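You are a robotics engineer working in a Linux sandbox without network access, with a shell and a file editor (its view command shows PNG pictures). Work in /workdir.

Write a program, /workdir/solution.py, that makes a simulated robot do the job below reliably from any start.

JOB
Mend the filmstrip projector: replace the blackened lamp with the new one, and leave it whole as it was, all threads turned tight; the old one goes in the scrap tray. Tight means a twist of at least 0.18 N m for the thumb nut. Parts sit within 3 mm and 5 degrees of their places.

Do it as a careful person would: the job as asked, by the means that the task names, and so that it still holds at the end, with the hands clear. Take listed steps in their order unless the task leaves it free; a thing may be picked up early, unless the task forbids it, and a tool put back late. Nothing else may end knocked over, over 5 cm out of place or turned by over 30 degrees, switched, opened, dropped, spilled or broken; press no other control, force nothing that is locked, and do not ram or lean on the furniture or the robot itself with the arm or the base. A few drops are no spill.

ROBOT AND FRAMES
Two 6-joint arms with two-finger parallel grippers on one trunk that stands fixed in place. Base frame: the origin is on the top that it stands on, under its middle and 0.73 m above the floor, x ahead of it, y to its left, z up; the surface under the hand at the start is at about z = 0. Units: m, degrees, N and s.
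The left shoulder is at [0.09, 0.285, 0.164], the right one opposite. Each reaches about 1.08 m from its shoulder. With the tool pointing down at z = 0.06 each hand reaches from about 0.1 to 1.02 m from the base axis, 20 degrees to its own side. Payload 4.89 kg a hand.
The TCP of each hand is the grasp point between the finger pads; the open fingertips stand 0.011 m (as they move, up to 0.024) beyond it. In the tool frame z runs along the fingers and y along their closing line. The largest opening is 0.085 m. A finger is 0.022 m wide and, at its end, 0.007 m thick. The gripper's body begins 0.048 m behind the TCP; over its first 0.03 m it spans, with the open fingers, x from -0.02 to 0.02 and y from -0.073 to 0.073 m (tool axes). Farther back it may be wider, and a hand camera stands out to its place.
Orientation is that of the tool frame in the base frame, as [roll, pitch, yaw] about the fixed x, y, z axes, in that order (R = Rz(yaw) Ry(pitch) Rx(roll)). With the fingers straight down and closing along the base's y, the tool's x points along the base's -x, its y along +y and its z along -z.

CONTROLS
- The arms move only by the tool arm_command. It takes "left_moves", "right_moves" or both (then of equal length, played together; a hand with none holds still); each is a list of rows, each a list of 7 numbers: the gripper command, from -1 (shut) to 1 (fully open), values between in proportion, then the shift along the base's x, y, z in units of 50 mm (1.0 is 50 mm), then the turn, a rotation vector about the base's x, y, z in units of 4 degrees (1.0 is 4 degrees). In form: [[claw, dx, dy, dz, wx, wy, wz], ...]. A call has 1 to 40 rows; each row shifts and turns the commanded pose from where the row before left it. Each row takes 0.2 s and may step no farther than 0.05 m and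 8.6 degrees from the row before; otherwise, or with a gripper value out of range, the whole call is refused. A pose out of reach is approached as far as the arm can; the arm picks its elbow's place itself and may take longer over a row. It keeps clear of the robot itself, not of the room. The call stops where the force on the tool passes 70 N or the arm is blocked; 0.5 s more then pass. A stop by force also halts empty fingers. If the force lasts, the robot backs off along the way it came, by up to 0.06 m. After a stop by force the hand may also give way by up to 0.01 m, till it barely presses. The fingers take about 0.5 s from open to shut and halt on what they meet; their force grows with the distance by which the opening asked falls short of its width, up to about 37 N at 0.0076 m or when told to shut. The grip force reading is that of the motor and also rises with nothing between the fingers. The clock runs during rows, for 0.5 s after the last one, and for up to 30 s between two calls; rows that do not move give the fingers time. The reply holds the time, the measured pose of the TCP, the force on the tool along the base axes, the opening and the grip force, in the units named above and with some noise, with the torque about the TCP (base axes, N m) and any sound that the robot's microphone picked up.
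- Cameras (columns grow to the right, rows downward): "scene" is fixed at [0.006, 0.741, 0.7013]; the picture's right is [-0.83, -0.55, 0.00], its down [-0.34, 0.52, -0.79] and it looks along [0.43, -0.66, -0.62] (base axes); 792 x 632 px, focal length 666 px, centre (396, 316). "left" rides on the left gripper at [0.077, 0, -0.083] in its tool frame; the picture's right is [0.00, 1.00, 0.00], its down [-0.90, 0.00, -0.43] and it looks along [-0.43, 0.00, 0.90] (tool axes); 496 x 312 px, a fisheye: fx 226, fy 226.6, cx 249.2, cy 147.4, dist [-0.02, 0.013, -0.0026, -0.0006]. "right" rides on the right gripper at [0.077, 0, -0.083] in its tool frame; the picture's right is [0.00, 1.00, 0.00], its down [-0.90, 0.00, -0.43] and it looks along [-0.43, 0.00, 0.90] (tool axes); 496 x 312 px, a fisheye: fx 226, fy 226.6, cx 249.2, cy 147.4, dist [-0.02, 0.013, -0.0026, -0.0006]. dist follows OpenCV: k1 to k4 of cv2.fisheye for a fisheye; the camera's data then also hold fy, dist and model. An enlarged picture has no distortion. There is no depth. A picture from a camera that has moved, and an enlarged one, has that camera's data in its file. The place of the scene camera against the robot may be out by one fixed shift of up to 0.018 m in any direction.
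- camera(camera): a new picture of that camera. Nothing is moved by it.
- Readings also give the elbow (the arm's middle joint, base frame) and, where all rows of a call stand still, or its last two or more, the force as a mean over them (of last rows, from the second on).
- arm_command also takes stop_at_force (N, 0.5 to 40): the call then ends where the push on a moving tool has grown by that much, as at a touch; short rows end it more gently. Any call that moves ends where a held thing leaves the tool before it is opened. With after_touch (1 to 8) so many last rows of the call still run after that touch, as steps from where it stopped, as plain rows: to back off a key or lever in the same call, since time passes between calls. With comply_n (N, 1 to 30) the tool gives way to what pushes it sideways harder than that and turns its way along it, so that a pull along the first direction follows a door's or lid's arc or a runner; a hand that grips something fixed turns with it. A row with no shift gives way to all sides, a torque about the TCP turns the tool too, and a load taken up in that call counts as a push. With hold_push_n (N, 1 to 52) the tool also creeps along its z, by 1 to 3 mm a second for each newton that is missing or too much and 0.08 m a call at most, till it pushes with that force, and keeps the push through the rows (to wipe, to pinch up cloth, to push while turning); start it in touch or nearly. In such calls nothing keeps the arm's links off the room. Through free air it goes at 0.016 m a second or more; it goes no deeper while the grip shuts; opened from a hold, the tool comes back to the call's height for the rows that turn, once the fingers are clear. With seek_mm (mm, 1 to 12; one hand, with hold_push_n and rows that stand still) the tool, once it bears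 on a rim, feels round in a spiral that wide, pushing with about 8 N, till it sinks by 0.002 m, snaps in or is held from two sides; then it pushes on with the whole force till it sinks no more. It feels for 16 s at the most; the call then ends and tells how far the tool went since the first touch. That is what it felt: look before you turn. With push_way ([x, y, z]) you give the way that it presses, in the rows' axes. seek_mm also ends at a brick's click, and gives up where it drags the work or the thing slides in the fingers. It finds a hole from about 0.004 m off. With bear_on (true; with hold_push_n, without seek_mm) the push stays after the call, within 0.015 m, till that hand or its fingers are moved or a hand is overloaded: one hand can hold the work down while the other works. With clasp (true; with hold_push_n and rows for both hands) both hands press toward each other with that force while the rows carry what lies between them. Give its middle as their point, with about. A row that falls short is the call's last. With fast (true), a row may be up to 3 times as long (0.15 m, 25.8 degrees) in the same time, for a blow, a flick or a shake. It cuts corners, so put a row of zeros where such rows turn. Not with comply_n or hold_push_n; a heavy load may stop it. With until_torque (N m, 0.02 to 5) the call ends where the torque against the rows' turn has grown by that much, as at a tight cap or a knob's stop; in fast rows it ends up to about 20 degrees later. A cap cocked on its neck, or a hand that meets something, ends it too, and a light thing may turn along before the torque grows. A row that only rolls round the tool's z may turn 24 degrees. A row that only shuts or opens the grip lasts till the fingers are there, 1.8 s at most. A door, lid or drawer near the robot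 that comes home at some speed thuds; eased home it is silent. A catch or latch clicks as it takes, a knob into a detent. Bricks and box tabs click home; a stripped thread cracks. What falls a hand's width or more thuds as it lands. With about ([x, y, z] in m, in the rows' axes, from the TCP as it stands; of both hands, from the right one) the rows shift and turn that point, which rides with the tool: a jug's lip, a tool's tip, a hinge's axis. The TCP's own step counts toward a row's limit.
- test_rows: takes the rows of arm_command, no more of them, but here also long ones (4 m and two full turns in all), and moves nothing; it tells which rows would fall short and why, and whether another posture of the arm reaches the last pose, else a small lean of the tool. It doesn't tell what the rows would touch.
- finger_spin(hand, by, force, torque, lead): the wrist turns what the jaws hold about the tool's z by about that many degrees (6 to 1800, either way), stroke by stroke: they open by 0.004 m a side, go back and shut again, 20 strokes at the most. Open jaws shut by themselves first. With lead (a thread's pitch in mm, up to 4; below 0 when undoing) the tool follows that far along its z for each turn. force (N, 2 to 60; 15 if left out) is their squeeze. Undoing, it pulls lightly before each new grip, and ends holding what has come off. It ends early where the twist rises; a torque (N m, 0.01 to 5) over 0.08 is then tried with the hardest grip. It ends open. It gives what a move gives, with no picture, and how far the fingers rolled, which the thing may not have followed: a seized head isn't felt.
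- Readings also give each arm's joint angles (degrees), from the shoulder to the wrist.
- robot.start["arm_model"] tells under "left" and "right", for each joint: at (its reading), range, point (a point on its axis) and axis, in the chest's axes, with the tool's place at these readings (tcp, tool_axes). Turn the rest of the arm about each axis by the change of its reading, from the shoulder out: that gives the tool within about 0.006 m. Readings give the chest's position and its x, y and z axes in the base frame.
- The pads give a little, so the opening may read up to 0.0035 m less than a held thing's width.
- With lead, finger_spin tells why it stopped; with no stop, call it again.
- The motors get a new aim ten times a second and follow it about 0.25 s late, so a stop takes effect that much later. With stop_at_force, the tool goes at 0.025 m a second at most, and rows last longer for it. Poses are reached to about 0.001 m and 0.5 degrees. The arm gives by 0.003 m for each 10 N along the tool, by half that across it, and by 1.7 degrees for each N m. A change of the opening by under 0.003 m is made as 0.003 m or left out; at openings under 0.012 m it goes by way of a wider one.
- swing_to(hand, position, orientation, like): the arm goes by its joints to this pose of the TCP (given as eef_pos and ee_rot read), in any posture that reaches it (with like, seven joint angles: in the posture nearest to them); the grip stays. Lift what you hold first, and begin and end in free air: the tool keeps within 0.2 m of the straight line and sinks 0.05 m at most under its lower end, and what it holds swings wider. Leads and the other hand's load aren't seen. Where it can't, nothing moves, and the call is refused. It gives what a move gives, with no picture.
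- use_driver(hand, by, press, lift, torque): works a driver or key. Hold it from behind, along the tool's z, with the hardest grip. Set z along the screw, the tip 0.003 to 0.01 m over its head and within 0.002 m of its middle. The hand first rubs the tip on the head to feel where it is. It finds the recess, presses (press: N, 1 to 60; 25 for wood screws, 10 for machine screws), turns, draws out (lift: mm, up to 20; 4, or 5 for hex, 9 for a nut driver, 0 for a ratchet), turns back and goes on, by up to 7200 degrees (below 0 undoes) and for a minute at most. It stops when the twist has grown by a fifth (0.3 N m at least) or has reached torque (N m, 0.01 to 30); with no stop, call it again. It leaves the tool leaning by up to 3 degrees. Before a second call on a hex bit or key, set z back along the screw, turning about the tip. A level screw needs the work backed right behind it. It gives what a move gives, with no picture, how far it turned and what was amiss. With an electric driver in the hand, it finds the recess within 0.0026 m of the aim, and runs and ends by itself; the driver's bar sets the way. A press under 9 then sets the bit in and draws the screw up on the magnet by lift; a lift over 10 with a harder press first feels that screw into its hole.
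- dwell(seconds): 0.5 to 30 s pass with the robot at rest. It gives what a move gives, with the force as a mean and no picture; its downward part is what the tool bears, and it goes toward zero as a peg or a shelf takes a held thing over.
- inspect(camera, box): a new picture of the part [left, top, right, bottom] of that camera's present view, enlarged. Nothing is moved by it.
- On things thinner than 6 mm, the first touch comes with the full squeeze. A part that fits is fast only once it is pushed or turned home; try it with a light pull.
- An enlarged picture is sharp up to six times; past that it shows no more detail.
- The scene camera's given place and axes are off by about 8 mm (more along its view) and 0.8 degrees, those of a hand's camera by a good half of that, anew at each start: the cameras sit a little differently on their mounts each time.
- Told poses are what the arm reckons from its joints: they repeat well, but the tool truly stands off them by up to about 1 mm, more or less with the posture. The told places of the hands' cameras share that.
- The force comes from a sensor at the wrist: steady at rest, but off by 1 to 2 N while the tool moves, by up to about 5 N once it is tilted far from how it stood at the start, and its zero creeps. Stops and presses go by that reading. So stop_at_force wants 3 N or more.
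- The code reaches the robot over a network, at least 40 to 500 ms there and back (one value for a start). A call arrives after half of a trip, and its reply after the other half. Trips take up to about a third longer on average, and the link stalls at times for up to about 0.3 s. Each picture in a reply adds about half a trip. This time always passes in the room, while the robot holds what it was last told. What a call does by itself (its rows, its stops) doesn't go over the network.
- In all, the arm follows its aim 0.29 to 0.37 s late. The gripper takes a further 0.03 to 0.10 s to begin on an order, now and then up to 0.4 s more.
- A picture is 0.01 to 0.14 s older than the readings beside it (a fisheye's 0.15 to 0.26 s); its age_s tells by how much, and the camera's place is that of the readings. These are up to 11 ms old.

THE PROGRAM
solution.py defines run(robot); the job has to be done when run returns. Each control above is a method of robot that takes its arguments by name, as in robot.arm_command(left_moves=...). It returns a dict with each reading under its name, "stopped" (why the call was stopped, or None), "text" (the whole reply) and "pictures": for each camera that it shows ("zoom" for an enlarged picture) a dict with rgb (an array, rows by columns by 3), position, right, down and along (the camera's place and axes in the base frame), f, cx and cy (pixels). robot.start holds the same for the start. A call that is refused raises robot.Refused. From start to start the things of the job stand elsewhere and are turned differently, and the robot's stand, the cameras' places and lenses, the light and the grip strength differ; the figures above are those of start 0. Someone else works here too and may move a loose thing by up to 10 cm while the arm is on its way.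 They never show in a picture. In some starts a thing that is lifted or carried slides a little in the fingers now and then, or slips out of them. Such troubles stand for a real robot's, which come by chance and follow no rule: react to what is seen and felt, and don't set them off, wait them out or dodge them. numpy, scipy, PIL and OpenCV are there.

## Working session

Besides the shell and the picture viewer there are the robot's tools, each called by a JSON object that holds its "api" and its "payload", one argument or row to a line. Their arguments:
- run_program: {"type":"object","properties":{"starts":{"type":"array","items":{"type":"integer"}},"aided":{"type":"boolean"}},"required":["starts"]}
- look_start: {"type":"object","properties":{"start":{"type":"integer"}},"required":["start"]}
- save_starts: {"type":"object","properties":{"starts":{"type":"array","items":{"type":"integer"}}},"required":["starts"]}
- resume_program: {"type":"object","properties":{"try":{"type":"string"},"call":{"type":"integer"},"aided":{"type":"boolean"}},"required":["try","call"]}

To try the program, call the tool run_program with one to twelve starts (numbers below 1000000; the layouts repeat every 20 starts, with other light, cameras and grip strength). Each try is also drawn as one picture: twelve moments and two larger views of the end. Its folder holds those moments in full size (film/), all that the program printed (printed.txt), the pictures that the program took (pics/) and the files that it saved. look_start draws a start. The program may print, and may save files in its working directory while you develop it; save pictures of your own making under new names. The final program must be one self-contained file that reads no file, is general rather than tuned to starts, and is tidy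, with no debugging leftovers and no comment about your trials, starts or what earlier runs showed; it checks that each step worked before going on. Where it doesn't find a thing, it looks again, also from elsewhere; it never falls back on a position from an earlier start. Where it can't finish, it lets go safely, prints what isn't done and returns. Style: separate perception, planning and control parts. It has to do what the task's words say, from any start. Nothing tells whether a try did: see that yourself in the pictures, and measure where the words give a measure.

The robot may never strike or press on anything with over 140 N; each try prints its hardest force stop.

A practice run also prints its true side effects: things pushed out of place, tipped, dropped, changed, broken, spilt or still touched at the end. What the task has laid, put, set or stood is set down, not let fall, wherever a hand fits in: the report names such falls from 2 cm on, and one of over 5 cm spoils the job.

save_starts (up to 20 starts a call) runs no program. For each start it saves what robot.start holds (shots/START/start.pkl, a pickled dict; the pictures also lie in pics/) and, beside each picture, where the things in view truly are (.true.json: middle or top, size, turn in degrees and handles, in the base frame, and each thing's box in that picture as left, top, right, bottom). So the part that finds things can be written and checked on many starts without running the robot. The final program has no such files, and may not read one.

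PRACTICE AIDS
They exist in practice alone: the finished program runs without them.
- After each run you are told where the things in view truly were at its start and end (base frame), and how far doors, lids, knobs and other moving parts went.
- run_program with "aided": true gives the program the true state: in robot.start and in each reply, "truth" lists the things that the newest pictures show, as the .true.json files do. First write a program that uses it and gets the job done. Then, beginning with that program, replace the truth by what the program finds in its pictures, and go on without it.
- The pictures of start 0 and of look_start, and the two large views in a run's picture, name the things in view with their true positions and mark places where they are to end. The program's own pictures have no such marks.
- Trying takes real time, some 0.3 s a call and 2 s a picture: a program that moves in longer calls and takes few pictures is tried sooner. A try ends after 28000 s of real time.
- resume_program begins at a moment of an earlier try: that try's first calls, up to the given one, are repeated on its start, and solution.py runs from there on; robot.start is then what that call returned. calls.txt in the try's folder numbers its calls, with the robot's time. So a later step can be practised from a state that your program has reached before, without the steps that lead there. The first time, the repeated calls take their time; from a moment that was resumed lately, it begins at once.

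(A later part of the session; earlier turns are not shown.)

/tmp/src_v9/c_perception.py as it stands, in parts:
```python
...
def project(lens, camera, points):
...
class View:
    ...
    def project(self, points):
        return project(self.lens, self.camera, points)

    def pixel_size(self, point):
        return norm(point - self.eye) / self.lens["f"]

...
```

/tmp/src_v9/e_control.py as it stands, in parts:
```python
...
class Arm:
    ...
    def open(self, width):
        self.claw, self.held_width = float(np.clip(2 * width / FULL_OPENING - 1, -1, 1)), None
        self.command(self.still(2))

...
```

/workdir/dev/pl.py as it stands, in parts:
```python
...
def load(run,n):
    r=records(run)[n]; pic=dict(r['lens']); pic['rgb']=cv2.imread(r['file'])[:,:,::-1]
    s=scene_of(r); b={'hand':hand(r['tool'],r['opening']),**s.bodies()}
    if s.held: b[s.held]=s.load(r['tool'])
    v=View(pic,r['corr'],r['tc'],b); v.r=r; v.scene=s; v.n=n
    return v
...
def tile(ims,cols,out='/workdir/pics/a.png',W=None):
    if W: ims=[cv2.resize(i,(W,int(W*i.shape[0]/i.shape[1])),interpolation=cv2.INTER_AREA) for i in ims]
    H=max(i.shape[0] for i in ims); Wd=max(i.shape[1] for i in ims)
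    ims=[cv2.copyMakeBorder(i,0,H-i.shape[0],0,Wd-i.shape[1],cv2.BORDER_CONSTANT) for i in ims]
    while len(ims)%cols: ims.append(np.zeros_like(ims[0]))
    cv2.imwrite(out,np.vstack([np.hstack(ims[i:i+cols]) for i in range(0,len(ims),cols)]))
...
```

```bash
cd /workdir; cat src/a_geometry.py src/b_models.py
```

```text
"""Replace the blackened lamp of a filmstrip projector with the new one.

The left arm does the work and looks with its own camera. Lengths are in metres, angles in
degrees, and poses are 4 x 4 matrices in the base frame unless a name says otherwise.
"""
import itertools
from contextlib import suppress
from copy import copy
from dataclasses import dataclass
from functools import lru_cache, partial

import cv2
import numpy as np
from numpy.linalg import inv, norm
from scipy import ndimage
from scipy.optimize import least_squares
from scipy.spatial.transform import Rotation


class Failure(Exception):
    """A step did not work."""


# ==================================================================================================
# Geometry
# ==================================================================================================

def turn(x=0.0, y=0.0, z=0.0):
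    """The pose that turns by a rotation vector."""
    pose = np.eye(4)
    pose[:3, :3] = cv2.Rodrigues(np.radians([x, y, z], dtype=float))[0]
    return pose


def shift(x=0.0, y=0.0, z=0.0):
    pose = np.eye(4)
    pose[:3, 3] = x, y, z
    return pose


def place(pose):
    return pose[:3, 3]


def carry(pose, points):
    return np.asarray(points) @ pose[:3, :3].T + place(pose)


def turned(pose, rotation):
    """The pose turned about its own origin by a rotation given in the outer frame."""
    return shift(*place(pose)) @ rotation @ shift(*-place(pose)) @ pose


def rotation_between(start, end):
    return Rotation.from_matrix(end[:3, :3] @ start[:3, :3].T).as_rotvec(degrees=True)


def swing(start, end):
    """The rotation vector that takes one unit vector to another by the shortest way."""
    axis = np.cross(start, end)
    return axis / max(norm(axis), 1e-12) * np.degrees(np.arctan2(norm(axis), np.dot(start, end)))


def unit(vectors):
    return vectors / np.maximum(norm(vectors, axis=-1, keepdims=True), 1e-12)


def heading(vector):
    return np.degrees(np.arctan2(vector[1], vector[0]))


def tilt(pose):
    return np.degrees(np.arccos(np.clip(pose[2, 2], -1, 1)))


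def levelling(pose):
    """The shortest turn that sets a pose upright."""
    return turn(*swing(pose[:3, 2], (0, 0, 1)))


def apart(point, others, distance=0.02):
    return all(norm(point - other) > distance for other in others)


def grid(xs, ys, z=0.0):
    x, y = np.meshgrid(xs, ys, indexing="ij")
    return np.stack([x, y, np.full_like(x, z)], -1)


def line(start, end, step=0.001):
    """Points along a straight edge, each with the edge's direction."""
    start, end = np.asarray(start, float), np.asarray(end, float)
    count = int(np.clip(norm(end - start) / step, 2, 100))
    points = start + np.outer((np.arange(count) + 0.5) / count, end - start)
    return np.c_[points, np.tile(unit(end - start), (count, 1))]


def polygon(corners):
    return np.vstack([line(a, b) for a, b in zip(corners, np.roll(corners, -1, 0))])


def rectangle(x0, x1, y0, y1, z):
    return polygon([(x0, y0, z), (x1, y0, z), (x1, y1, z), (x0, y1, z)])


def circle(radius, z, x=0.0, y=0.0):
    angle = np.linspace(0, 2 * np.pi, int(max(24, 6000 * radius)), endpoint=False)
    c, s = np.cos(angle), np.sin(angle)
    return np.c_[x + radius * c, y + radius * s, z + 0 * c, -s, c, 0 * c]


def moved(pose, samples):
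    """Points with directions (n x 6) in the outer frame."""
    return np.c_[carry(pose, samples[:, :3]), samples[:, 3:] @ pose[:3, :3].T]


def outer_distance(gaps):
    return norm(np.maximum(gaps, 0), axis=-1) + np.minimum(gaps.max(-1), 0)


class Block:
    """A box between two corners."""

    def __init__(self, x0, x1, y0, y1, z0, z1, opaque=True):
        self.opaque = opaque
        self.low, self.high = np.array([x0, y0, z0]), np.array([x1, y1, z1])
        uprights = [line((x, y, z0), (x, y, z1)) for x in (x0, x1) for y in (y0, y1)]
        self.edges = np.vstack([rectangle(x0, x1, y0, y1, z) for z in (z0, z1)] + uprights)
        self.skin = np.empty((0, 6))
        self.points = np.vstack([self.edges[::7, :3], *itertools.product((x0, x1), (y0, y1), (z0, z1))])

    def distance(self, points):
        return outer_distance(np.maximum(self.low - points, points - self.high))


class Round:
    """A body of revolution about an upright axis, from pairs of height and radius."""

    def __init__(self, *profile, x=0.0, y=0.0, opaque=True):
        self.opaque = opaque
        self.heights, self.radii = np.array(profile, float).T
        self.axis = np.array([x, y])
        self.edges = np.vstack([circle(r, z, x, y) for z, r in (profile[0], profile[-1])])
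        self.points = np.vstack([circle(r, z, x, y)[::6, :3] for z, r in profile])
        side = [line((r0, 0, z0), (r1, 0, z1)) for (z0, r0), (z1, r1) in zip(profile, profile[1:])]
        bends = [np.r_[r, 0, z, unit(before[-1, 3:] * (1 - share) + after[0, 3:] * share)]
                 for (z, r), before, after in zip(profile[1:], side, side[1:])
                 for share in np.linspace(0, 1, 12)]
        side = np.vstack(side + bends)
        side[:, 3:] = np.cross([0, 1, 0], side[:, 3:])
        self.skin = np.vstack([moved(shift(x, y) @ turn(z=a), side) for a in range(0, 360, 5)])

    def distance(self, points):
        z = points[..., 2]
        out = norm(points[..., :2] - self.axis, axis=-1) - np.interp(z, self.heights, self.radii)
        along = np.maximum(self.heights[0] - z, z - self.heights[-1])
        return outer_distance(np.stack([out, along], -1))


class Shape:
    """Solids whose edges show in a picture, marks drawn on them, and bulk that only takes room."""

    def __init__(self, solids=(), marks=(), bulk=()):
        self.solids = [*solids, *bulk]
        self.edges = np.vstack([np.empty((0, 6)), *(solid.edges for solid in solids), *marks])
        self.skin = np.vstack([np.empty((0, 6)), *(solid.skin for solid in solids)])
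        self.points = np.vstack([solid.points for solid in self.solids])
        self.middle = np.round((self.points.min(0) + self.points.max(0)) / 2, 3)
        self.radius = norm(self.points - self.middle, axis=1).max()

    def distance(self, points, opaque=False):
        return np.min([solid.distance(points) for solid in self.solids if solid.opaque or not opaque], axis=0)

    def outline(self, eye):
        """Edges and rims as they run for an eye in the shape's frame, hidden ones included."""
        sight = unit(eye - self.skin[:, :3])
        rim = np.abs(np.sum(sight * self.skin[:, 3:], 1)) < 0.045
        rims = np.c_[self.skin[rim, :3], np.cross(sight[rim], self.skin[rim, 3:])]
        return np.vstack([self.edges, rims])


@dataclass
class Body:
    shape: Shape
    pose: np.ndarray

    @property
    def middle(self):
        return carry(self.pose, self.shape.middle)

    @property
    def points(self):
        return carry(self.pose, self.shape.points)

    def distance(self, points, opaque=False):
        return self.shape.distance(carry(inv(self.pose), points), opaque)

    def gap(self, other, enough=0.03):
        """The distance to another body; beyond `enough` it is only a lower bound."""
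        bound = norm(self.middle - other.middle) - self.shape.radius - other.shape.radius
        if bound > enough:
            return bound
        return min(self.distance(other.points).min(), other.distance(self.points).min())


# ==================================================================================================
# Models of the hand and of the things
# ==================================================================================================

FULL_OPENING = 0.085
PAD = 0.011
DOWN = turn(y=180)
CAMERA = Shape(bulk=[Block(0.050, 0.110, -0.028, 0.028, -0.135, -0.070),
                     Block(0.030, 0.080, -0.028, 0.028, -0.150, -0.110)])


def fingertip(opening):
    """How far the fingertips stand beyond the TCP."""
    return 0.0245 - 0.0135 * (opening / FULL_OPENING) ** 2.6


@lru_cache(maxsize=None)
def gripper(millimetres):
    """The gripper at an opening, in the tool frame."""
    tip, gap = fingertip(millimetres / 1000), millimetres / 2000
    links = [(PAD, 0.008, tip - 0.020, tip), (0.013, 0.015, tip - 0.042, tip - 0.020),
             (0.020, 0.032, -0.050, tip - 0.042)]
    fingers = [Block(-x, x, *sorted((side * gap, side * (gap + thick))), z0, z1)
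               for x, thick, z0, z1 in links for side in (-1, 1)]
    return Shape(bulk=fingers + [Block(-0.020, 0.020, -0.073, 0.073, -0.085, -0.048),
                                 Block(-0.039, 0.039, -0.060, 0.060, -0.180, -0.085)])


def hand(tool, opening):
    return Body(gripper(round(opening * 1000)), tool)


# Each tint tests a pixel's redness, blueness and brightness: log ratios, relative to the table's.
TINTS = {
    "table": lambda r, b, v: (r + b < 0.13) & (r > -0.2) & (r < 0.09) & (b > -0.13) & (b < 0.12),
    "blue": lambda r, b, v: (b > 0.13) & (b - r > 0.14),
    "red": lambda r, b, v: (r > 0.6) & (b > -0.3),
    "wood": lambda r, b, v: (r > 0.18) & (r < 0.5) & (b < -0.08) & (b > -0.42),
    "brass": lambda r, b, v: np.where(((b < -0.24) & (r > 0.08) & (r < 0.7)) | ((v > 0.45) & (b < 0.05)) | (v > 0.7),
                                      1.0, 0.5 * ((b < -0.05) & (r > 0.1) & (r < 0.7))),
    "clear": lambda r, b, v: (r + b > 0.075) & (r < 0.28) & (b > -0.04) & (b - r < 0.13) & (v > -0.8),
    "black": lambda r, b, v: (r + b > 0.11) & (r < 0.45) & (b > -0.1) & (b - r < 0.16) & (v < -0.1),
}


def patch(x0, x1, y0, y1, z, columns=4, rows=4):
    return grid(np.linspace(x0, x1, columns), np.linspace(y0, y1, rows), z).reshape(-1, 3)


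def rings(radius, *heights, count=8):
    angle = np.linspace(0, 2 * np.pi, count, endpoint=False)
    return np.array([(radius * np.cos(a), radius * np.sin(a), z) for z in heights for a in angle])


def border(x0, x1, y0, y1, z, count=24):
    points = rectangle(x0, x1, y0, y1, z)[:, :3]
    return points[::len(points) // count]


@dataclass
class Pinch:
    """A way to hold a part. The pads meet `height` up its axis and reach `depth` past that point."""
    height: float
    depth: float
    width: float
    opening: float
    way: tuple = None  # the closing line in the part's frame; None for any diameter
    asides: tuple = (0,)  # how far off the middle of the pads the part may be taken


@dataclass
class Kind:
    """A sort of thing. Its frame stands on the middle of its foot, with z up."""
    shape: Shape
    patches: list  # (tint, points) that tell it in a picture; "not " before a tint turns the test round
    period: float = 0  # the turn about z after which it looks the same; 0 if it is round
    rests: tuple = ((0, 0),)  # the turns about x and y in which it can lie
    topples: tuple = ()  # turns from which it falls by itself into a more upright rest
    leans: tuple = ()  # turns in which it can stay propped against a wall
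    pinches: tuple = ()  # the first is the one with which it goes on the projector
    support: float = 0.4  # the share of its outline that has to show as edges

    def resting(self, rest):
        """The pose in which it lies on the plane z = 0, its middle over the origin."""
        pose = turn(*rest) @ shift(*-self.shape.middle)
        return shift(z=-carry(pose, self.shape.points)[:, 2].min()) @ pose


POST = 0.042
POST_TOP = 0.1505
TRAY_FLOOR = 0.004

# The projector's frame stands under the lamp, with x along the two posts and the lens toward -y.
PROJECTOR = Kind(
    Shape([Block(-0.0622, 0.0622, -0.155, 0.045, 0, 0.027),
           Block(-0.051, 0.051, -0.0255, 0.0255, 0.027, 0.0355),
           *(Round((0.036, 0.005), (0.112, 0.005), x=x) for x in (-POST, POST)),
           *(Round((0.112, 0.003), (0.1495, 0.003), (POST_TOP, 0.002), x=x) for x in (-POST, POST)),
           *(Round((0.027, 0.012), (0.0925, 0.012), x=x, y=-0.068) for x in (-0.046, 0.046)),
           *(Round((0.0925, 0.0073), (0.1015, 0.007), x=x, y=-0.068) for x in (-0.046, 0.046))],
          bulk=[Block(-0.031, 0.031, -0.072, -0.057, 0.028, 0.107),
                Block(-0.019, 0.019, -0.150, -0.030, 0.055, 0.094),
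                Round((0.036, 0.018), (0.042, 0.018)), Round((0.042, 0.011), (0.052, 0.011))]),
    [("blue", np.vstack([patch(-0.056, -0.04, -0.148, -0.1, 0.028, 2), patch(0.04, 0.056, -0.148, -0.1, 0.028, 2),
                         patch(-0.056, 0.056, 0.038, 0.038, 0.028, 8, 1)])),
     ("blue", patch(-0.026, 0.026, -0.065, -0.065, 0.105, 6, 1)),
     ("not blue", patch(-0.012, 0.012, -0.145, -0.085, 0.08, 3)),
     ("not blue", patch(-0.046, 0.046, -0.074, -0.062, 0.092, 2, 3)),
     ("not blue", border(-0.072, 0.072, -0.165, 0.055, 0.028))],
    period=360, support=0.33)

HOOD = Kind(
    Shape([Block(-0.055, 0.055, -0.029, 0.029, 0, 0.104)],
          [rectangle(x - 0.0015, x + 0.0015, -0.02, 0.02, 0.104) for x in 0.008 * np.arange(-2, 3)]),
    [("blue", border(-0.053, 0.053, -0.027, 0.027, 0.102)), ("blue", border(-0.053, 0.053, -0.027, 0.027, 0.002))],
    period=180, pinches=(Pinch(0.095, 0.010, 0.058, 0.080, (0, 1, 0)),))

# The bar's edges are rounded, so they show inside its bulk.
BAR = Kind(
    Shape([Block(-0.05, 0.05, -0.011, 0.011, 0.0014, 0.0034), Block(-0.0176, 0.0176, -0.007, 0.007, 0.0034, 0.0152)],
          [circle(0.004, z, x) for x in (-POST, POST) for z in (0.0014, 0.0034)],
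          [Block(-0.05, 0.05, -0.011, 0.011, 0, 0.0034, opaque=False),
           Block(-0.0176, 0.0176, -0.0066, 0.0066, 0.0034, 0.0166, opaque=False)]),
    [("brass", np.vstack([border(-0.048, 0.048, -0.008, 0.008, 0.002),
                          patch(-0.015, 0.015, -0.004, 0.004, 0.013, 4, 2)]))],
    period=180, rests=((0, 0), (107, 0), (180, 0)), topples=((35, 0), (135, 0)),
    pinches=(Pinch(0.012, 0.0055, 0.014, 0.034, (0, 1, 0)),
             Pinch(0.012, 0.0055, 0.0356, 0.052, (1, 0, 0)),
             Pinch(0.0185, 0.0055, 0.0356, 0.052, (1, 0, 0), (0, 0.003, -0.003)),
             Pinch(0.002, 0.0025, 0.022, 0.032, (0, 1, 0)),
             Pinch(0.0083, 0.005, 0.0166, 0.028, (0, 0, 1))))

CHIMNEY = Kind(
    Shape([Round((0, 0.022), (0.075, 0.022))], [circle(0.022, 0.058), circle(0.022, 0.008)]),
    [("black", np.vstack([rings(0.019, 0.061, 0.073), rings(0.008, 0.067)]))],
    rests=((0, 0), (0, 90), (0, 180)),
    pinches=(Pinch(0.068, 0.008, 0.044, 0.062), Pinch(0.0375, 0.012, 0.044, 0.062), Pinch(0.012, 0.008, 0.044, 0.062),
             Pinch(0.0375, 0.010, 0.075, FULL_OPENING, (0, 0, 1), (0, 0.010, -0.010))))

NUT = Kind(
    Shape([Round((0.004, 0.0132), (0.014, 0.0132)), Round((0, 0.007), (0.004, 0.007))],
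          [circle(0.004, 0), circle(0.0032, 0.014)]),
    [("brass", rings(0.011, 0.006, 0.013))],
    rests=((0, 0), (0, 90), (0, 180)), topples=((0, 15),), leans=((0, 45), (0, 135)),
    pinches=(Pinch(0.009, 0.006, 0.027, 0.045),))


def lamp_kind(glass):
    return Kind(
        Shape([Round((0, 0.0066), (0.0012, 0.008), (0.018, 0.008)),
               Round((0.018, 0.008), (0.0251, 0.0125), (0.0524, 0.0125), (0.0599, 0.0087), (0.0627, 0.001),
                     opaque=glass == "black")]),
        [(glass, np.vstack([rings(0.010, 0.028, 0.04, 0.052), rings(0.004, 0.058)])),
         ("brass", rings(0.005, 0.005, 0.011, 0.017))],
        rests=((0, 0), (0, 90)), support=0.35,
        pinches=(Pinch(0.041, 0.009, 0.0245, 0.039),
                 Pinch(0.0313, 0.008, 0.062, 0.078, (0, 0, 1), (0, 0.005, -0.005, 0.008, -0.008)),
                 Pinch(0.006, 0.006, 0.016, 0.028)))


TRAY = Kind(
    Shape(marks=[*(rectangle(-0.0555, 0.0555, -0.0454, 0.0454, z) for z in (0.0042, 0.0203)),
                 rectangle(-0.053, 0.053, -0.0428, 0.0428, 0.0203)],
          bulk=[Block(-0.055, 0.055, -0.045, 0.045, 0, TRAY_FLOOR),
                *(Block(x - 0.002, x + 0.002, -0.045, 0.045, 0, 0.020) for x in (-0.053, 0.053)),
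                *(Block(-0.055, 0.055, y - 0.002, y + 0.002, 0, 0.020) for y in (-0.043, 0.043))]),
    [("red", border(-0.051, 0.051, -0.041, 0.041, 0.018)), ("not red", border(-0.064, 0.064, -0.054, 0.054, 0.018))],
    period=180)

HOLDER = Kind(
    Shape([Block(-0.04, 0.04, -0.04, 0.04, 0, 0.010), Round((0.010, 0.013), (0.022, 0.013))]),
    [("wood", border(-0.037, 0.037, -0.037, 0.037, 0.010)), ("not wood", border(-0.047, 0.047, -0.047, 0.047, 0.005))],
    period=90)

LEAFLET = Kind(
    Shape([Block(0, 0.002, -0.21, 0.21, 0, 0.297)]),
    [("clear", np.array([(0, y, z) for y in np.linspace(-0.202, 0.202, 12) for z in (0.008, 0.11)])),
     ("table", patch(-0.012, -0.012, -0.2, 0.2, -0.006, 1, 12)),
     ("not clear", np.array([(0, y, z) for y in (-0.222, 0.222) for z in (0.01, 0.04, 0.07, 0.1)]))],
    period=360, rests=((0, 26.8),))

KINDS = {"projector": PROJECTOR, "leaflet": LEAFLET, "tray": TRAY, "holder": HOLDER,
         "hood": HOOD, "clamp bar": BAR, "chimney": CHIMNEY, "first nut": NUT, "second nut": NUT,
         "old lamp": lamp_kind("black"), "new lamp": lamp_kind("clear")}


@dataclass
class Seat:
    """Where a part sits on the projector."""
    pose: np.ndarray
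    entry: float  # how high over that it first meets its guide
    askew: tuple = ()  # poses in which it can hang when it has missed its guide


def hooked_poses():
    """The bar with one hole on a post. Its free end lies on the other post, or on the chimney, or hangs beside it."""
    ways = [(0.118, 0, 22, roll) for roll in (0, -12, 12)]
    ways += [(0.1115, side * yaw, 0, 0) for yaw in (10, 18, 26) for side in (-1, 1)]
    ways += [(0.135, side * yaw, -22, 0) for yaw in (12, 24) for side in (-1, 1)]
    return tuple(turn(z=end) @ shift(-POST, 0, height) @ turn(z=yaw) @ turn(y=-pitch) @ turn(x=roll) @ shift(POST)
                 for height, yaw, pitch, roll in ways for end in (0, 180))


SEATS = {"old lamp": Seat(shift(z=0.042), 0.010), "new lamp": Seat(shift(z=0.042), 0.010),
         "chimney": Seat(shift(z=0.036), 0.006), "clamp bar": Seat(shift(z=0.1115), 0.038, hooked_poses()),
         "hood": Seat(shift(z=0.030), 0.019),
         "first nut": Seat(shift(-POST, 0, 0.134), 0.016), "second nut": Seat(shift(POST, 0, 0.134), 0.016)}
NUTS = ("first nut", "second nut")
COVERS = ("chimney", "clamp bar", "hood")
SUPPORTS = ("projector", "hood", "tray", "holder")
```

```bash
cd /workdir; cp -r src /tmp/src_v9; cat dev/ed.py dev/pl.py dev/logset.py dev/ev.sh; cat dev/dbg.py | head -120
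```

```text
def sub(f,a,b):
    import glob
    f=glob.glob(f'/workdir/src/{f}_*.py')[0] if len(f)==1 else f
    s=open(f).read(); assert s.count(a)==1,(f,a,s.count(a)); open(f,'w').write(s.replace(a,b))
def between(f,a,b,new):
    import glob
    f=glob.glob(f'/workdir/src/{f}_*.py')[0] if len(f)==1 else f
    s=open(f).read(); assert s.count(a)==1,(f,a,s.count(a)); i=s.index(a); j=s.index(b,i+1) if b else len(s)
    open(f,'w').write(s[:i]+new+s[j:])
import sys,pickle,glob,time,os,numpy as np,cv2
np.set_printoptions(precision=4,suppress=True,linewidth=200)
exec(compile('\n\n'.join(open(f).read() for f in sorted(glob.glob('/workdir/src/*.py'))),'src','exec'))
I4=np.eye(4)
_cache={}
def records(run):
    d=sorted(glob.glob(f'/workdir/runs/{run}*'))[0]
    if d not in _cache:
        out={}; f=open(d+'/views.pkl','rb')
        while True:
            try: r=pickle.load(f); r['dir']=d; out[r['n']]=r
            except EOFError: break
        fs=sorted((f for f in glob.glob(d+'/pics/*.png') if '/000_' not in f),key=lambda f:int(os.path.basename(f).split('_')[0]))
        for r,f in zip(out.values(),fs[len(fs)-len(out):]): r['file']=f
        _cache[d]=out
    return _cache[d]
def scene_of(r):
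    s=Scene(); s.poses=dict(r['poses']); s.mounted=set(r['mounted']); s.held=r['held']; s.in_hand=r['in_hand']; return s
def load(run,n):
    r=records(run)[n]; pic=dict(r['lens']); pic['rgb']=cv2.imread(r['file'])[:,:,::-1]
    s=scene_of(r); b={'hand':hand(r['tool'],r['opening']),**s.bodies()}
    if s.held: b[s.held]=s.load(r['tool'])
    v=View(pic,r['corr'],r['tc'],b); v.r=r; v.scene=s; v.n=n
    return v
def eye_of(v):
    e=Eye.__new__(Eye); e.scene=v.scene; e.view=lambda *a: v; return e
def draw(v,bodies,scale=2,im=None,col=(0,255,0)):
    if im is None: im=cv2.resize(v.lens['rgb'][:,:,::-1],None,fx=scale,fy=scale,interpolation=cv2.INTER_CUBIC)
    for b in bodies:
        P,n=v.outline(b); dots(v,carry(b.pose,P),im,scale,col)
    return im
def dots(v,P,im,scale,col=(0,255,0)):
    for u in v.project(P): cv2.circle(im,tuple(int(round(((a+0.5)*scale-0.5)*16)) for a in u),14,col,-1,cv2.LINE_AA,4)
def crop(v,im,scale,P,half):
    u=(v.project(P)*scale).astype(int); h=int(half/v.pixel_size(P)*scale)
    return cv2.resize(cv2.getRectSubPix(im,(2*h,2*h),tuple(map(float,u))),(300,300))
def tile(ims,cols,out='/workdir/pics/a.png',W=None):
    if W: ims=[cv2.resize(i,(W,int(W*i.shape[0]/i.shape[1])),interpolation=cv2.INTER_AREA) for i in ims]
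    H=max(i.shape[0] for i in ims); Wd=max(i.shape[1] for i in ims)
    ims=[cv2.copyMakeBorder(i,0,H-i.shape[0],0,Wd-i.shape[1],cv2.BORDER_CONSTANT) for i in ims]
    while len(ims)%cols: ims.append(np.zeros_like(ims[0]))
    cv2.imwrite(out,np.vstack([np.hstack(ims[i:i+cols]) for i in range(0,len(ims),cols)]))
def brief(T,sh=None):
    p=place(T) if sh is None else carry(T,sh.middle)
    return '(%.1f %.1f %.1f) yaw %.1f tilt %.1f'%(*(p*1000),heading(T[:3,0] if tilt(T)<45 else T[:3,2]),tilt(T))
exec(open('/workdir/dev/pl.py').read())
import re
def items(runs,kinds,name):
    out=[]
    for run in runs:
        R=records(run); ns=sorted(R)
        for l in open(glob.glob(f'/workdir/runs/{run}')[0]+'/log.txt'):
            m=re.match(r'\s+(measure|make_out|load|finds_seated) (\d+) '+name+' (True|False)',l)
            if m and m[1] in kinds: out.append((run,int(m[2]),m[1],m[3]=='True',l))
    return out
def after(run,n):
    R=records(run); ns=[k for k in sorted(R) if k>n]; return R[ns[0]] if ns else None
RUNS=['021_start%d'%i for i in (0,1,4,5,6,7,8,9,10,11,12,13)]
#!/bin/bash
# ev.sh RUN : events only
grep -v '^[0-9]* arm\|^[0-9]* test\|^[0-9]* fin\|   load.*True\|   measure.*True\|slow' $(ls -d /workdir/runs/$1*|head -1)/log.txt | sed -e 's/true yaw //g' -e 's/, /,/g' | cut -c1-${W:-190}


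# ---------------- debug hooks (development only) ----------------
import pickle, time, traceback, base64, zlib
np.set_printoptions(precision=4, suppress=True, linewidth=200)
_LOG = open('log.txt', 'w'); _N = [0]; _TRUTH = {}; _J = []
def log(*a):
    print(*a, file=_LOG, flush=True)
def _b(T, sh=None):
    p = place(T) if sh is None else carry(T, sh.middle)
    return '(%.1f %.1f %.1f) yaw %.1f tilt %.1f' % (*(p * 1000), heading(T[:3, 0] if tilt(T) < 45 else T[:3, 2]), tilt(T))
_TN = {'projector': 'filmstrip projector', 'leaflet': 'projector leaflet', 'tray': 'scrap tray', 'holder': 'lamp holder', 'hood': 'lamp hood',
       'clamp bar': 'bar', 'chimney': 'chimney', 'first nut': 'thumb nut', 'second nut': 'thumb nut', 'old lamp': 'blackened lamp', 'new lamp': 'new lamp'}
def _err(name, T):
    m = carry(T, KINDS[name].shape.middle)
    if name == 'projector': m = carry(T, (0, -0.055, 0.075))
    c = [t for t in _TRUTH.get('t', []) if 'centre' in t and _TN[name] in t['name']]
    if not c: return ''
    t = min(c, key=lambda t: norm(np.array(t['centre']) - m))
    return 'ERR %s true yaw %s tilt %s' % (np.round((m - t['centre']) * 1000, 1), t.get('yaw'), t.get('tilt'))
_call = Arm.call
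def _dcall(self, control, **k):
    _N[0] += 1
    try: r = _call(self, control, **k)
    except Failure as e:
        log(_N[0], control, 'REFUSED', e); raise
    if 'truth' in r and control in ('camera', 'inspect'): _TRUTH['t'] = r['truth']
    if control in ('camera', 'inspect'): return r
    extra = [l[:220] for l in r['text'].split('\n') if not l.startswith(('left_', 'right_', 'chest', 'time:', 'left joints allow', 'right joints allow', 'truth'))]
    if control == 'test_rows':
        if 'every row is in reach' not in r['text']: log(_N[0], 'test', *extra)
        return r
    o = {a: b for a, b in k.items() if 'moves' not in a and a != 'hand'}
    h = self.side
    log(_N[0], control[:3], r.get('time'), h[0], r[h + '_eef_pos'], r[h + '_ee_rot'], 'F', r[h + '_contact_force'], 'w', r[h + '_grip_width'], o or '', *extra)
    return r
Arm.call = _dcall
def _state(sc):
    return dict(poses={k: v.copy() for k, v in sc.poses.items()}, mounted=set(sc.mounted), held=sc.held, in_hand=sc.in_hand)
_view = Eye.view
_VIEWS = open('views.pkl', 'wb')
def _dview(self, *a):
    v = _view(self, *a); v.n = _N[0]
    pickle.dump(dict(n=v.n, lens={k: x for k, x in v.lens.items() if k != 'rgb'}, corr=self.correction, tc=v.table_colour, opening=self.arm.opening,
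                     tool=v.bodies['hand'].pose, truth=_TRUTH.get('t'), **_state(self.scene)), _VIEWS); _VIEWS.flush()
    return v
Eye.view = _dview
_FITS = []
_fit = fit_edges
def fit_edges(views, body, *a, **k):
    r = _fit(views, body, *a, **k); _FITS.append((views[-1], Body(body.shape, r[0]), r[1])); return r
def _overlay(tag, fit):
    v, b, s = fit
    im = v.lens['rgb'][:, :, ::-1].copy()
    P, _ = v.outline(b)
    for u in v.project(carry(b.pose, P)): cv2.circle(im, tuple(int(round(a * 16)) for a in u), 12, (0, 255, 0), -1, cv2.LINE_AA, 4)
    cv2.imwrite('o%03d_%s.jpg' % (v.n, tag.replace(' ', '')), im)
_measure = Eye.measure
def _dmeasure(self, name, view, *a, **k):
    _FITS.clear(); before = self.scene.poses[name].copy(); t = time.process_time()
    r = _measure(self, name, view, *a, **k); f = max(_FITS, key=lambda f: f[2])
    log('   measure', view.n, name, r, 'sup %.2f' % f[2], _b(f[1].pose), 'moved', np.round((place(f[1].pose) - place(before)) * 1000, 1), _err(name, f[1].pose), '%.1fs' % (time.process_time() - t))
    _overlay(name, f); return r
Eye.measure = _dmeasure
_ml = Eye.measure_load
def _dml(self):
    _FITS.clear(); before = self.scene.in_hand.copy(); t = time.process_time()
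    r = _ml(self); f = max(_FITS, key=lambda f: f[2]); ih = inv(f[0].bodies['hand'].pose) @ f[1].pose; sh = KINDS[self.scene.held].shape
    log('   load', f[0].n, self.scene.held, r, 'sup %.2f' % f[2], 'moved', np.round((carry(ih, sh.middle) - carry(before, sh.middle)) * 1000, 1), np.round(rotation_between(before, ih), 1), _err(self.scene.held, f[1].pose), '%.1fs' % (time.process_time() - t))
    _overlay('load', f); return r
Eye.measure_load = _dml
_find = Eye.find
def _dfind(self, name, *a, **k):
    _FITS.clear(); t = time.process_time(); r = _find(self, name, *a, **k)
    log('   find', _N[0], name, 'leads', len({f[0].n for f in _FITS}), [(round(float(m), 2), _b(p, KINDS[name].shape), _err(name, p)[:26]) for m, p in r], '%.1fs' % (time.process_time() - t))
    if _FITS: _overlay('find' + name, max(_FITS, key=lambda f: f[2]))
    return r
Eye.find = _dfind
def _logged(fn):
    f = getattr(Eye, fn)
    def g(self, name, *a, **k):
        _FITS.clear(); t = time.process_time(); r = f(self, name, *a, **k)
        log('  ', fn, _N[0], name, r, sorted({(round(x[2], 2), round(tilt(x[1].pose))) for x in _FITS})[::-1][:3], (_b(self.scene.poses[name]), _err(name, self.scene.poses[name])) if r else '', '%.1fs' % (time.process_time() - t))
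        if _FITS: _overlay(fn + name, max(_FITS, key=lambda x: x[2]))
        return r
    setattr(Eye, fn, g)
_logged('make_out'); _logged('finds_seated')
_sm = solve_mount
def solve_mount(views, poses):
    r = _sm(views, poses); log('   mount', np.round(place(r[0]) * 1000, 1), np.round(rotation_between(np.eye(4), r[0]), 2), _b(r[1]), 'rms %.2f' % r[2], [round(f[2], 2) for f in _FITS[-4:]]); return r
def _timed(cls, name):
    f = getattr(cls, name)
    def g(self, *a, **k):
        t = time.process_time()
        try: return f(self, *a, **k)
        finally:
            if time.process_time() - t > 1.5: log('   slow', name, '%.1fs' % (time.process_time() - t))
    setattr(cls, name, g)
for _c, _n in ((Planner, 'grip'), (Planner, 'set_down'), (Planner, 'first_route'), (Eye, 'missing')): _timed(_c, _n)
_note = Job.note
def _dnote(self, failure):
    log('!! FAIL', type(failure).__name__, failure, [f.name for f in traceback.extract_tb(failure.__traceback__)][1:]); _note(self, failure)
Job.note = _dnote
_attempt = Job.attempt
def _dattempt(self, label, step):
    labels = [l for l, _ in self.steps()]; i = labels.index(label)
    if RESUME:
        if i < RESUME['i']: return True
        if i == RESUME['i']:
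            vars(self.scene).update(RESUME['scene']); vars(self.scene.table).update(RESUME['table']); vars(self.eye).update(RESUME['eye'])
            self.arm.claw = RESUME['claw']; _N[0] = RESUME['n']; vars(self).update(RESUME.get('job', {}))
            for _name in RESUME.get('job', {}).get('rough', ()):
                if KINDS[_name].pinches and _name not in self.scene.mounted: self.lost.add(_name)
            if self.lost: self.recover()
    if STOP is not None and i > STOP: return True
    _DROP['step'] = i
    log('==', i, label, 'after call', _N[0], 'cpu %.0f' % time.process_time())
    pickle.dump(dict(i=i, n=_N[0], scene=_state(self.scene), table=vars(self.scene.table), claw=self.arm.claw, job=dict(lost=self.lost, fitted=self.fitted),
                     eye={k: v for k, v in vars(self.eye).items() if k in ('correction', 'table_colour', 'mount')},
                     start={k: v for k, v in self.robot.start.items() if k in ('arm_model', 'chest position')}, lens={k: v for k, v in self.eye.lens.items() if k != 'rgb'}), open('state%02d.pkl' % i, 'wb'))
```

```bash
cd /workdir; for s in 52 56 59; do echo "== $s"; grep -a "Trying to" runs/042_start$s/printed.txt | cut -c1-160; done; ls runs/042_start52 | head -20; df -h /workdir | tail -1
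```

```text
== 52
Trying to take the first nut off: the part slipped out of the fingers.
Trying to take the clamp bar off: the part slipped out of the fingers.
Trying to fit the chimney: the part slipped out of the fingers.
Trying to fit the chimney: the chimney could not be seen in place.
Trying to fit the clamp bar: the clamp bar could not be seen in place.
Trying to fit the clamp bar: the clamp bar did not come to rest where it should.
Trying to fit the clamp bar: the clamp bar could not be seen in place.
== 56
Trying to take the clamp bar off: the part slipped out of the fingers.
Trying to fit the chimney: the part slipped out of the fingers.
Trying to fit the clamp bar: the part slipped out of the fingers.
Trying to fit the clamp bar: the clamp bar did not come to rest where it should.
Trying to fit the clamp bar: the part slipped out of the fingers.
Trying to screw the first nut tight: the part slipped out of the fingers.
== 59
Trying to take the first nut off: the part slipped out of the fingers.
Trying to take the clamp bar off: the part slipped out of the fingers.
Trying to fit the clamp bar: there is no free place for the clamp bar.
Trying to fit the clamp bar: there is no free place for the clamp bar.
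Trying to fit the clamp bar: there is no free place for the clamp bar.
Trying to fit the clamp bar: there is no free place for the clamp bar.
Trying to fit the clamp bar: the part slipped out of the fingers.
Trying to fit the clamp bar: the clamp bar could not be seen in place.
Trying to fit the hood: the part slipped out of the fingers.
Trying to screw the second nut tight: the second nut could not be seen in place.
Trying to check the work: the tray could not be seen in place.
Trying to check the work: the old lamp could not be seen in place.
calls.txt
film
film.png
log.txt
o007_findprojector.jpg
o011_findleaflet.jpg
o027_findtray.jpg
o031_findholder.jpg
o035_findnewlamp.jpg
o038_holder.jpg
o039_make_outnewlamp.jpg
o042_holder.jpg
o043_make_outnewlamp.jpg
o060_newlamp.jpg
o065_load.jpg
o082_load.jpg
o090_findnewlamp.jpg
o093_holder.jpg
o094_make_outnewlamp.jpg
o097_holder.jpg
/dev/vda        252G  5.5G   76G   7% /
```

```bash
cd /workdir; W=210 dev/ev.sh 042_start59 | awk '/^== 13/,/^== 14/' | head -70; grep -a -n "load.*clamp bar" runs/042_start59/log.txt | cut -c1-200 | tail -14
```

```text
== 13 fit the clamp bar after call 358 cpu 77
!! FAIL Failure there is no free place for the clamp bar ['install','take_upright','park','put_down','g','set_down']
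!! FAIL Failure there is no free place for the clamp bar ['install','take_upright','park','put_down','g','set_down']
!! FAIL Failure there is no free place for the clamp bar ['install','take_upright','park','put_down','g','set_down']
!! FAIL Failure there is no free place for the clamp bar ['install','take_upright','park','put_down','g','set_down']
!! FAIL Dropped the part slipped out of the fingers ['install','take_upright','park','put_down','travel','_dfollow','follow','command']
   find 415 clamp bar leads 6 [] 7.1s
   find 423 clamp bar leads 5 [(0.36,'(465.5 -35.9 8.9) yaw 174.5 tilt 107.0','ERR [-1.5  0.1 -0.1] true '),(0.34,'(465.6 -35.9 9.0) yaw 174.5 tilt 107.0','ERR [-1.4  0.1  0. ] true ')] 5.8s
   find 429 clamp bar leads 3 [] 4.4s
   find 440 clamp bar leads 8 [(0.33,'(469.5 -35.8 8.9) yaw 176.9 tilt 107.0','ERR [ 2.5  0.2 -0.1] true ')] 9.6s
   find 451 clamp bar leads 8 [(0.49,'(465.9 -35.6 8.1) yaw 177.1 tilt 106.8','ERR [-1.1  0.4 -0.9] true '),(0.49,'(466.0 -35.6 8.0) yaw 177.1 tilt 106.8','ERR [-1.   0.4 -1. ] true '),(0.43,'(466.3 -32.0 8.1) 
   find 456 clamp bar leads 2 [] 2.9s
   find 461 clamp bar leads 2 [(0.45,'(466.9 -36.5 9.7) yaw 177.1 tilt 107.1','ERR [-0.1 -0.5  0.7] true '),(0.46,'(467.1 -36.9 8.8) yaw 177.1 tilt 107.1','ERR [ 0.1 -0.9 -0.2] true ')] 1.4s
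   find 468 clamp bar leads 4 [(0.42,'(468.3 -35.3 9.8) yaw 177.1 tilt 107.1','ERR [1.3 0.7 0.8] true yaw'),(0.44,'(468.1 -36.2 9.9) yaw 177.1 tilt 107.2','ERR [ 1.1 -0.2  0.9] true '),(0.43,'(468.2 -36.3 9.9) 
   find 472 clamp bar leads 1 [(0.51,'(467.4 -35.6 7.6) yaw 177.1 tilt 106.8','ERR [ 0.4  0.4 -1.4] true ')] 0.8s
   make_out 475 clamp bar True [(0.86,119),(0.54,114),(0.5,107)] ('(474.3 -37.3 12.3) yaw 177.2 tilt 118.9','ERR [ 0.4 -1.  -0.6] 177.0 tilt 107') 0.9s
   measure 478 tray False sup 0.07 (426.4 -163.6 -0.0) yaw 99.7 tilt 0.0 moved [-8.7 -3.7  0. ] ERR [ 3.4 43.4 -1. ] -95.0 tilt 0 0.1s
   make_out 479 clamp bar True [(0.53,113),(0.49,107),(0.46,119)] ('(476.2 -36.3 11.2) yaw 177.1 tilt 106.9','ERR [ 1.6  0.1 -0.1] 177.0 tilt 107') 1.2s
   find 508 clamp bar leads 6 [(0.37,'(358.9 294.2 9.2) yaw -137.9 tilt 106.8','ERR [-2.1 -1.8  0.2] true '),(0.35,'(357.9 294.9 9.7) yaw -137.9 tilt 107.1','ERR [-3.1 -1.1  0.7] true ')] 6.8s
   find 516 clamp bar leads 5 [(0.4,'(358.9 298.2 7.7) yaw -137.8 tilt 107.0','ERR [-2.1  2.2 -1.3] true '),(0.41,'(358.9 298.5 7.2) yaw -137.8 tilt 107.0','ERR [-2.1  2.5 -1.8] true '),(0.38,'(359.1 297.4 8.2)
   find 522 clamp bar leads 3 [(0.49,'(358.3 298.5 8.8) yaw -138.1 tilt 107.0','ERR [-2.7  2.5 -0.2] true '),(0.46,'(359.1 299.5 9.2) yaw -137.0 tilt 107.0','ERR [-1.9  3.5  0.2] true '),(0.46,'(358.3 298.8 8.5
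   find 532 clamp bar leads 7 [(0.44,'(358.7 297.2 7.8) yaw -137.9 tilt 106.9','ERR [-2.3  1.2 -1.2] true ')] 6.9s
   find 539 clamp bar leads 4 [] 4.1s
   find 543 clamp bar leads 1 [] 4.0s
   find 549 clamp bar leads 3 [(0.45,'(358.3 294.5 7.9) yaw -138.0 tilt 107.1','ERR [-2.7 -1.5 -1.1] true '),(0.46,'(358.6 293.6 9.7) yaw -138.0 tilt 107.2','ERR [-2.4 -2.4  0.7] true '),(0.47,'(358.2 294.2 9.6
   find 559 clamp bar leads 7 [(0.33,'(360.2 295.6 9.5) yaw -137.6 tilt 107.0','ERR [-0.8 -0.4  0.5] true '),(0.43,'(361.0 296.3 10.4) yaw -137.7 tilt 106.9','ERR [-0.   0.3  1.4] true '),(0.44,'(361.2 296.5 10
   find 564 clamp bar leads 2 [] 3.2s
   find 569 clamp bar leads 2 [(0.48,'(361.8 297.3 11.0) yaw -137.9 tilt 107.2','ERR [0.8 1.3 2. ] true yaw'),(0.51,'(362.6 296.6 9.4) yaw -137.9 tilt 107.2','ERR [1.6 0.6 0.4] true yaw')] 0.7s
   make_out 572 clamp bar True [(0.51,107),(0.49,107),(0.49,105)] ('(364.1 299.8 19.1) yaw -138.0 tilt 107.4','ERR [-2.6 -1.3  7.7] -138.0 tilt 107') 0.5s
   make_out 575 clamp bar True [(0.54,111),(0.53,111),(0.46,107)] ('(363.3 297.9 27.8) yaw -137.6 tilt 110.7','ERR [-3.2 -3.2 16. ] -138.0 tilt 107') 1.2s
!! FAIL Lost the clamp bar could not be seen in place ['install','take_upright','take','_dhold','hold']
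   find 600 clamp bar leads 7 [(0.5,'(359.4 294.7 10.4) yaw -137.9 tilt 107.2','ERR [-1.6 -1.3  1.4] true ')] 8.7s
   find 608 clamp bar leads 5 [(0.4,'(359.2 298.3 8.0) yaw -137.9 tilt 107.0','ERR [-1.8  2.3 -1. ] true '),(0.39,'(359.2 298.5 7.8) yaw -137.9 tilt 107.1','ERR [-1.8  2.5 -1.2] true '),(0.37,'(360.0 299.3 7.5)
   find 614 clamp bar leads 3 [(0.42,'(358.7 298.7 9.9) yaw -137.1 tilt 107.0','ERR [-2.3  2.7  0.9] true '),(0.44,'(358.8 299.2 9.6) yaw -137.3 tilt 107.0','ERR [-2.2  3.2  0.6] true '),(0.48,'(357.9 298.6 8.4
   find 624 clamp bar leads 7 [(0.42,'(358.7 297.4 7.6) yaw -137.9 tilt 106.9','ERR [-2.3  1.4 -1.4] true ')] 7.4s
   find 632 clamp bar leads 5 [] 4.3s
   find 636 clamp bar leads 1 [] 3.5s
   find 643 clamp bar leads 4 [(0.41,'(358.6 294.3 7.9) yaw -137.9 tilt 107.0','ERR [-2.4 -1.7 -1.1] true '),(0.41,'(358.7 294.0 9.2) yaw -137.9 tilt 107.0','ERR [-2.3 -2.   0.2] true '),(0.42,'(358.6 294.2 8.5
   find 649 clamp bar leads 3 [(0.43,'(361.1 296.4 10.2) yaw -137.7 tilt 106.9','ERR [0.1 0.4 1.2] true yaw')] 2.2s
   find 654 clamp bar leads 2 [] 2.3s
   find 658 clamp bar leads 1 [(0.52,'(362.4 296.5 8.9) yaw -137.9 tilt 107.2','ERR [ 1.4  0.5 -0.1] true ')] 0.7s
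   make_out 661 clamp bar True [(0.68,118),(0.57,118),(0.48,107)] ('(365.4 300.3 14.2) yaw -138.2 tilt 117.7','ERR [-0.9 -0.4  1.5] -138.0 tilt 107') 0.6s
   make_out 664 clamp bar True [(0.53,118),(0.51,118),(0.5,118)] ('(365.5 300.4 14.1) yaw -138.1 tilt 117.6','ERR [-0.8 -0.3  1.4] -138.0 tilt 107') 1.2s
   find 689 clamp bar leads 1 [(0.78,'(373.8 258.0 8.0) yaw 43.7 tilt 0.1','ERR [-0.2  0.  -1. ] true ')] 0.9s
   make_out 692 clamp bar True [(0.82,180),(0.81,3),(0.75,0)] ('(373.8 257.2 -0.0) yaw -136.1 tilt 0.1','ERR [-0.2 -0.8 -1. ] -47.0 tilt 0') 0.8s
   make_out 695 clamp bar True [(0.71,1),(0.7,1),(0.7,0)] ('(373.5 257.5 1.2) yaw -136.3 tilt 0.1','ERR [-0.5 -0.5  0.2] -47.0 tilt 0') 1.2s
== 14 fit the hood after call 722 cpu 234
179:   load 225 clamp bar True sup 0.69 moved [-0.3 -0.7 -0.2] [-0.  -0.3  0. ] ERR [ 1.  -0.2 -0.6] true yaw -90.0 tilt 0 0.1s
301:   load 369 clamp bar True sup 0.48 moved [ 8.8 -0.8 -6.4] [-0.1  6.1  0.5] ERR [-3.8 -4.8 18.6] true yaw 32.0 tilt 108 0.5s
309:   load 378 clamp bar True sup 0.51 moved [-5.   0.3 -1.2] [-0.  -1.7 -0.5] ERR [-3.1 -0.4 17.4] true yaw 2.0 tilt 91 0.5s
313:   load 383 clamp bar True sup 0.55 moved [ 0.2  0.  -0.3] [-0.1 -0.1 -0.1] ERR [-2.4 -0.  17.6] true yaw 2.0 tilt 91 0.1s
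318:   load 389 clamp bar True sup 0.54 moved [ 0.   0.  -0.2] [-0.1 -0.3 -0. ] ERR [-2.8  0.5 17.1] true yaw 2.0 tilt 91 0.1s
323:   load 395 clamp bar True sup 0.52 moved [ 2.1 -0.1  0.6] [ 0.2 12.5 -0.7] ERR [-5.1  0.4 17.9] true yaw 2.0 tilt 91 0.6s
363:   load 490 clamp bar True sup 0.52 moved [ 0.7 -0.7 -1.4] [-0.  1.  0.] ERR [ 1.2 -0.1  1. ] true yaw 177.0 tilt 107 0.1s
366:   load 495 clamp bar True sup 0.57 moved [-0.   0.  -0.5] [ 0.   0.7 -0.2] ERR [0.7 0.8 1.6] true yaw -138.0 tilt 134 0.1s
440:   load 676 clamp bar True sup 0.63 moved [-3.2 -0.6  3.1] [ 0.1  1.3 -0.6] ERR [ 0.6  1.  -3.6] true yaw -137.0 tilt 107 0.1s
443:   load 681 clamp bar True sup 0.54 moved [ 2.   0.5 -5.5] [-0.  -7.3  0.1] ERR [ 0.7 -0.2  1.8] true yaw -45.0 tilt 24 0.2s
463:   load 706 clamp bar True sup 0.66 moved [-0.1 -0.9 -1. ] [0.  0.5 0. ] ERR [-0.6 -0.8  1.8] true yaw -47.0 tilt 0 0.1s
466:   load 711 clamp bar True sup 0.67 moved [-0.9  0.2  1.7] [ 0.  -1.1 -0.2] ERR [ 0.4 -0.5 -0.4] true yaw -89.0 tilt 1 0.1s
470:   load 715 clamp bar True sup 0.68 moved [ 0.2  0.1 -0.2] [-0.  -0.1 -0.1] ERR [-0.  -0.3 -0.4] true yaw -89.0 tilt 0 0.1s
```

```bash
cd /workdir; cat > /tmp/b1.py <<'E'
exec(open('/workdir/dev/pl.py').read())
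ims=[]
for run,ns in (('042_start59',(475,479,572,575,661,664)),):
    for n in ns:
        v=load(run,n); t=[x for x in v.r['truth'] if 'bar' in x['name']][0]
        print(n,t)
        im=cv2.resize(v.lens['rgb'][:,:,::-1],None,fx=2,fy=2,interpolation=cv2.INTER_CUBIC)
        u=(v.project(np.array(t['centre']))*2).astype(int); h=int(0.06/v.pixel_size(np.array(t['centre']))*2)
        ims.append(cv2.resize(cv2.getRectSubPix(im,(2*h,2*h),tuple(map(float,u))),(500,500)))
tile(ims,3)
E
python /tmp/b1.py
```

```text
475 {'name': 'brass clamp bar', 'centre': [0.467, -0.036, 0.009], 'size': [0.022, 0.1, 0.017], 'yaw': 177.0, 'tilt': 107, 'foot_top_z': [-0.004, 0.022]}
479 {'name': 'brass clamp bar', 'centre': [0.467, -0.036, 0.009], 'size': [0.022, 0.1, 0.017], 'yaw': 177.0, 'tilt': 107, 'foot_top_z': [-0.004, 0.022]}
572 {'name': 'brass clamp bar', 'centre': [0.361, 0.296, 0.009], 'size': [0.022, 0.1, 0.017], 'yaw': -138.0, 'tilt': 107, 'foot_top_z': [-0.004, 0.022]}
575 {'name': 'brass clamp bar', 'centre': [0.361, 0.296, 0.009], 'size': [0.022, 0.1, 0.017], 'yaw': -138.0, 'tilt': 107, 'foot_top_z': [-0.004, 0.022]}
661 {'name': 'brass clamp bar', 'centre': [0.361, 0.296, 0.009], 'size': [0.022, 0.1, 0.017], 'yaw': -138.0, 'tilt': 107, 'foot_top_z': [-0.004, 0.022]}
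664 {'name': 'brass clamp bar', 'centre': [0.361, 0.296, 0.009], 'size': [0.022, 0.1, 0.017], 'yaw': -138.0, 'tilt': 107, 'foot_top_z': [-0.004, 0.022]}
```

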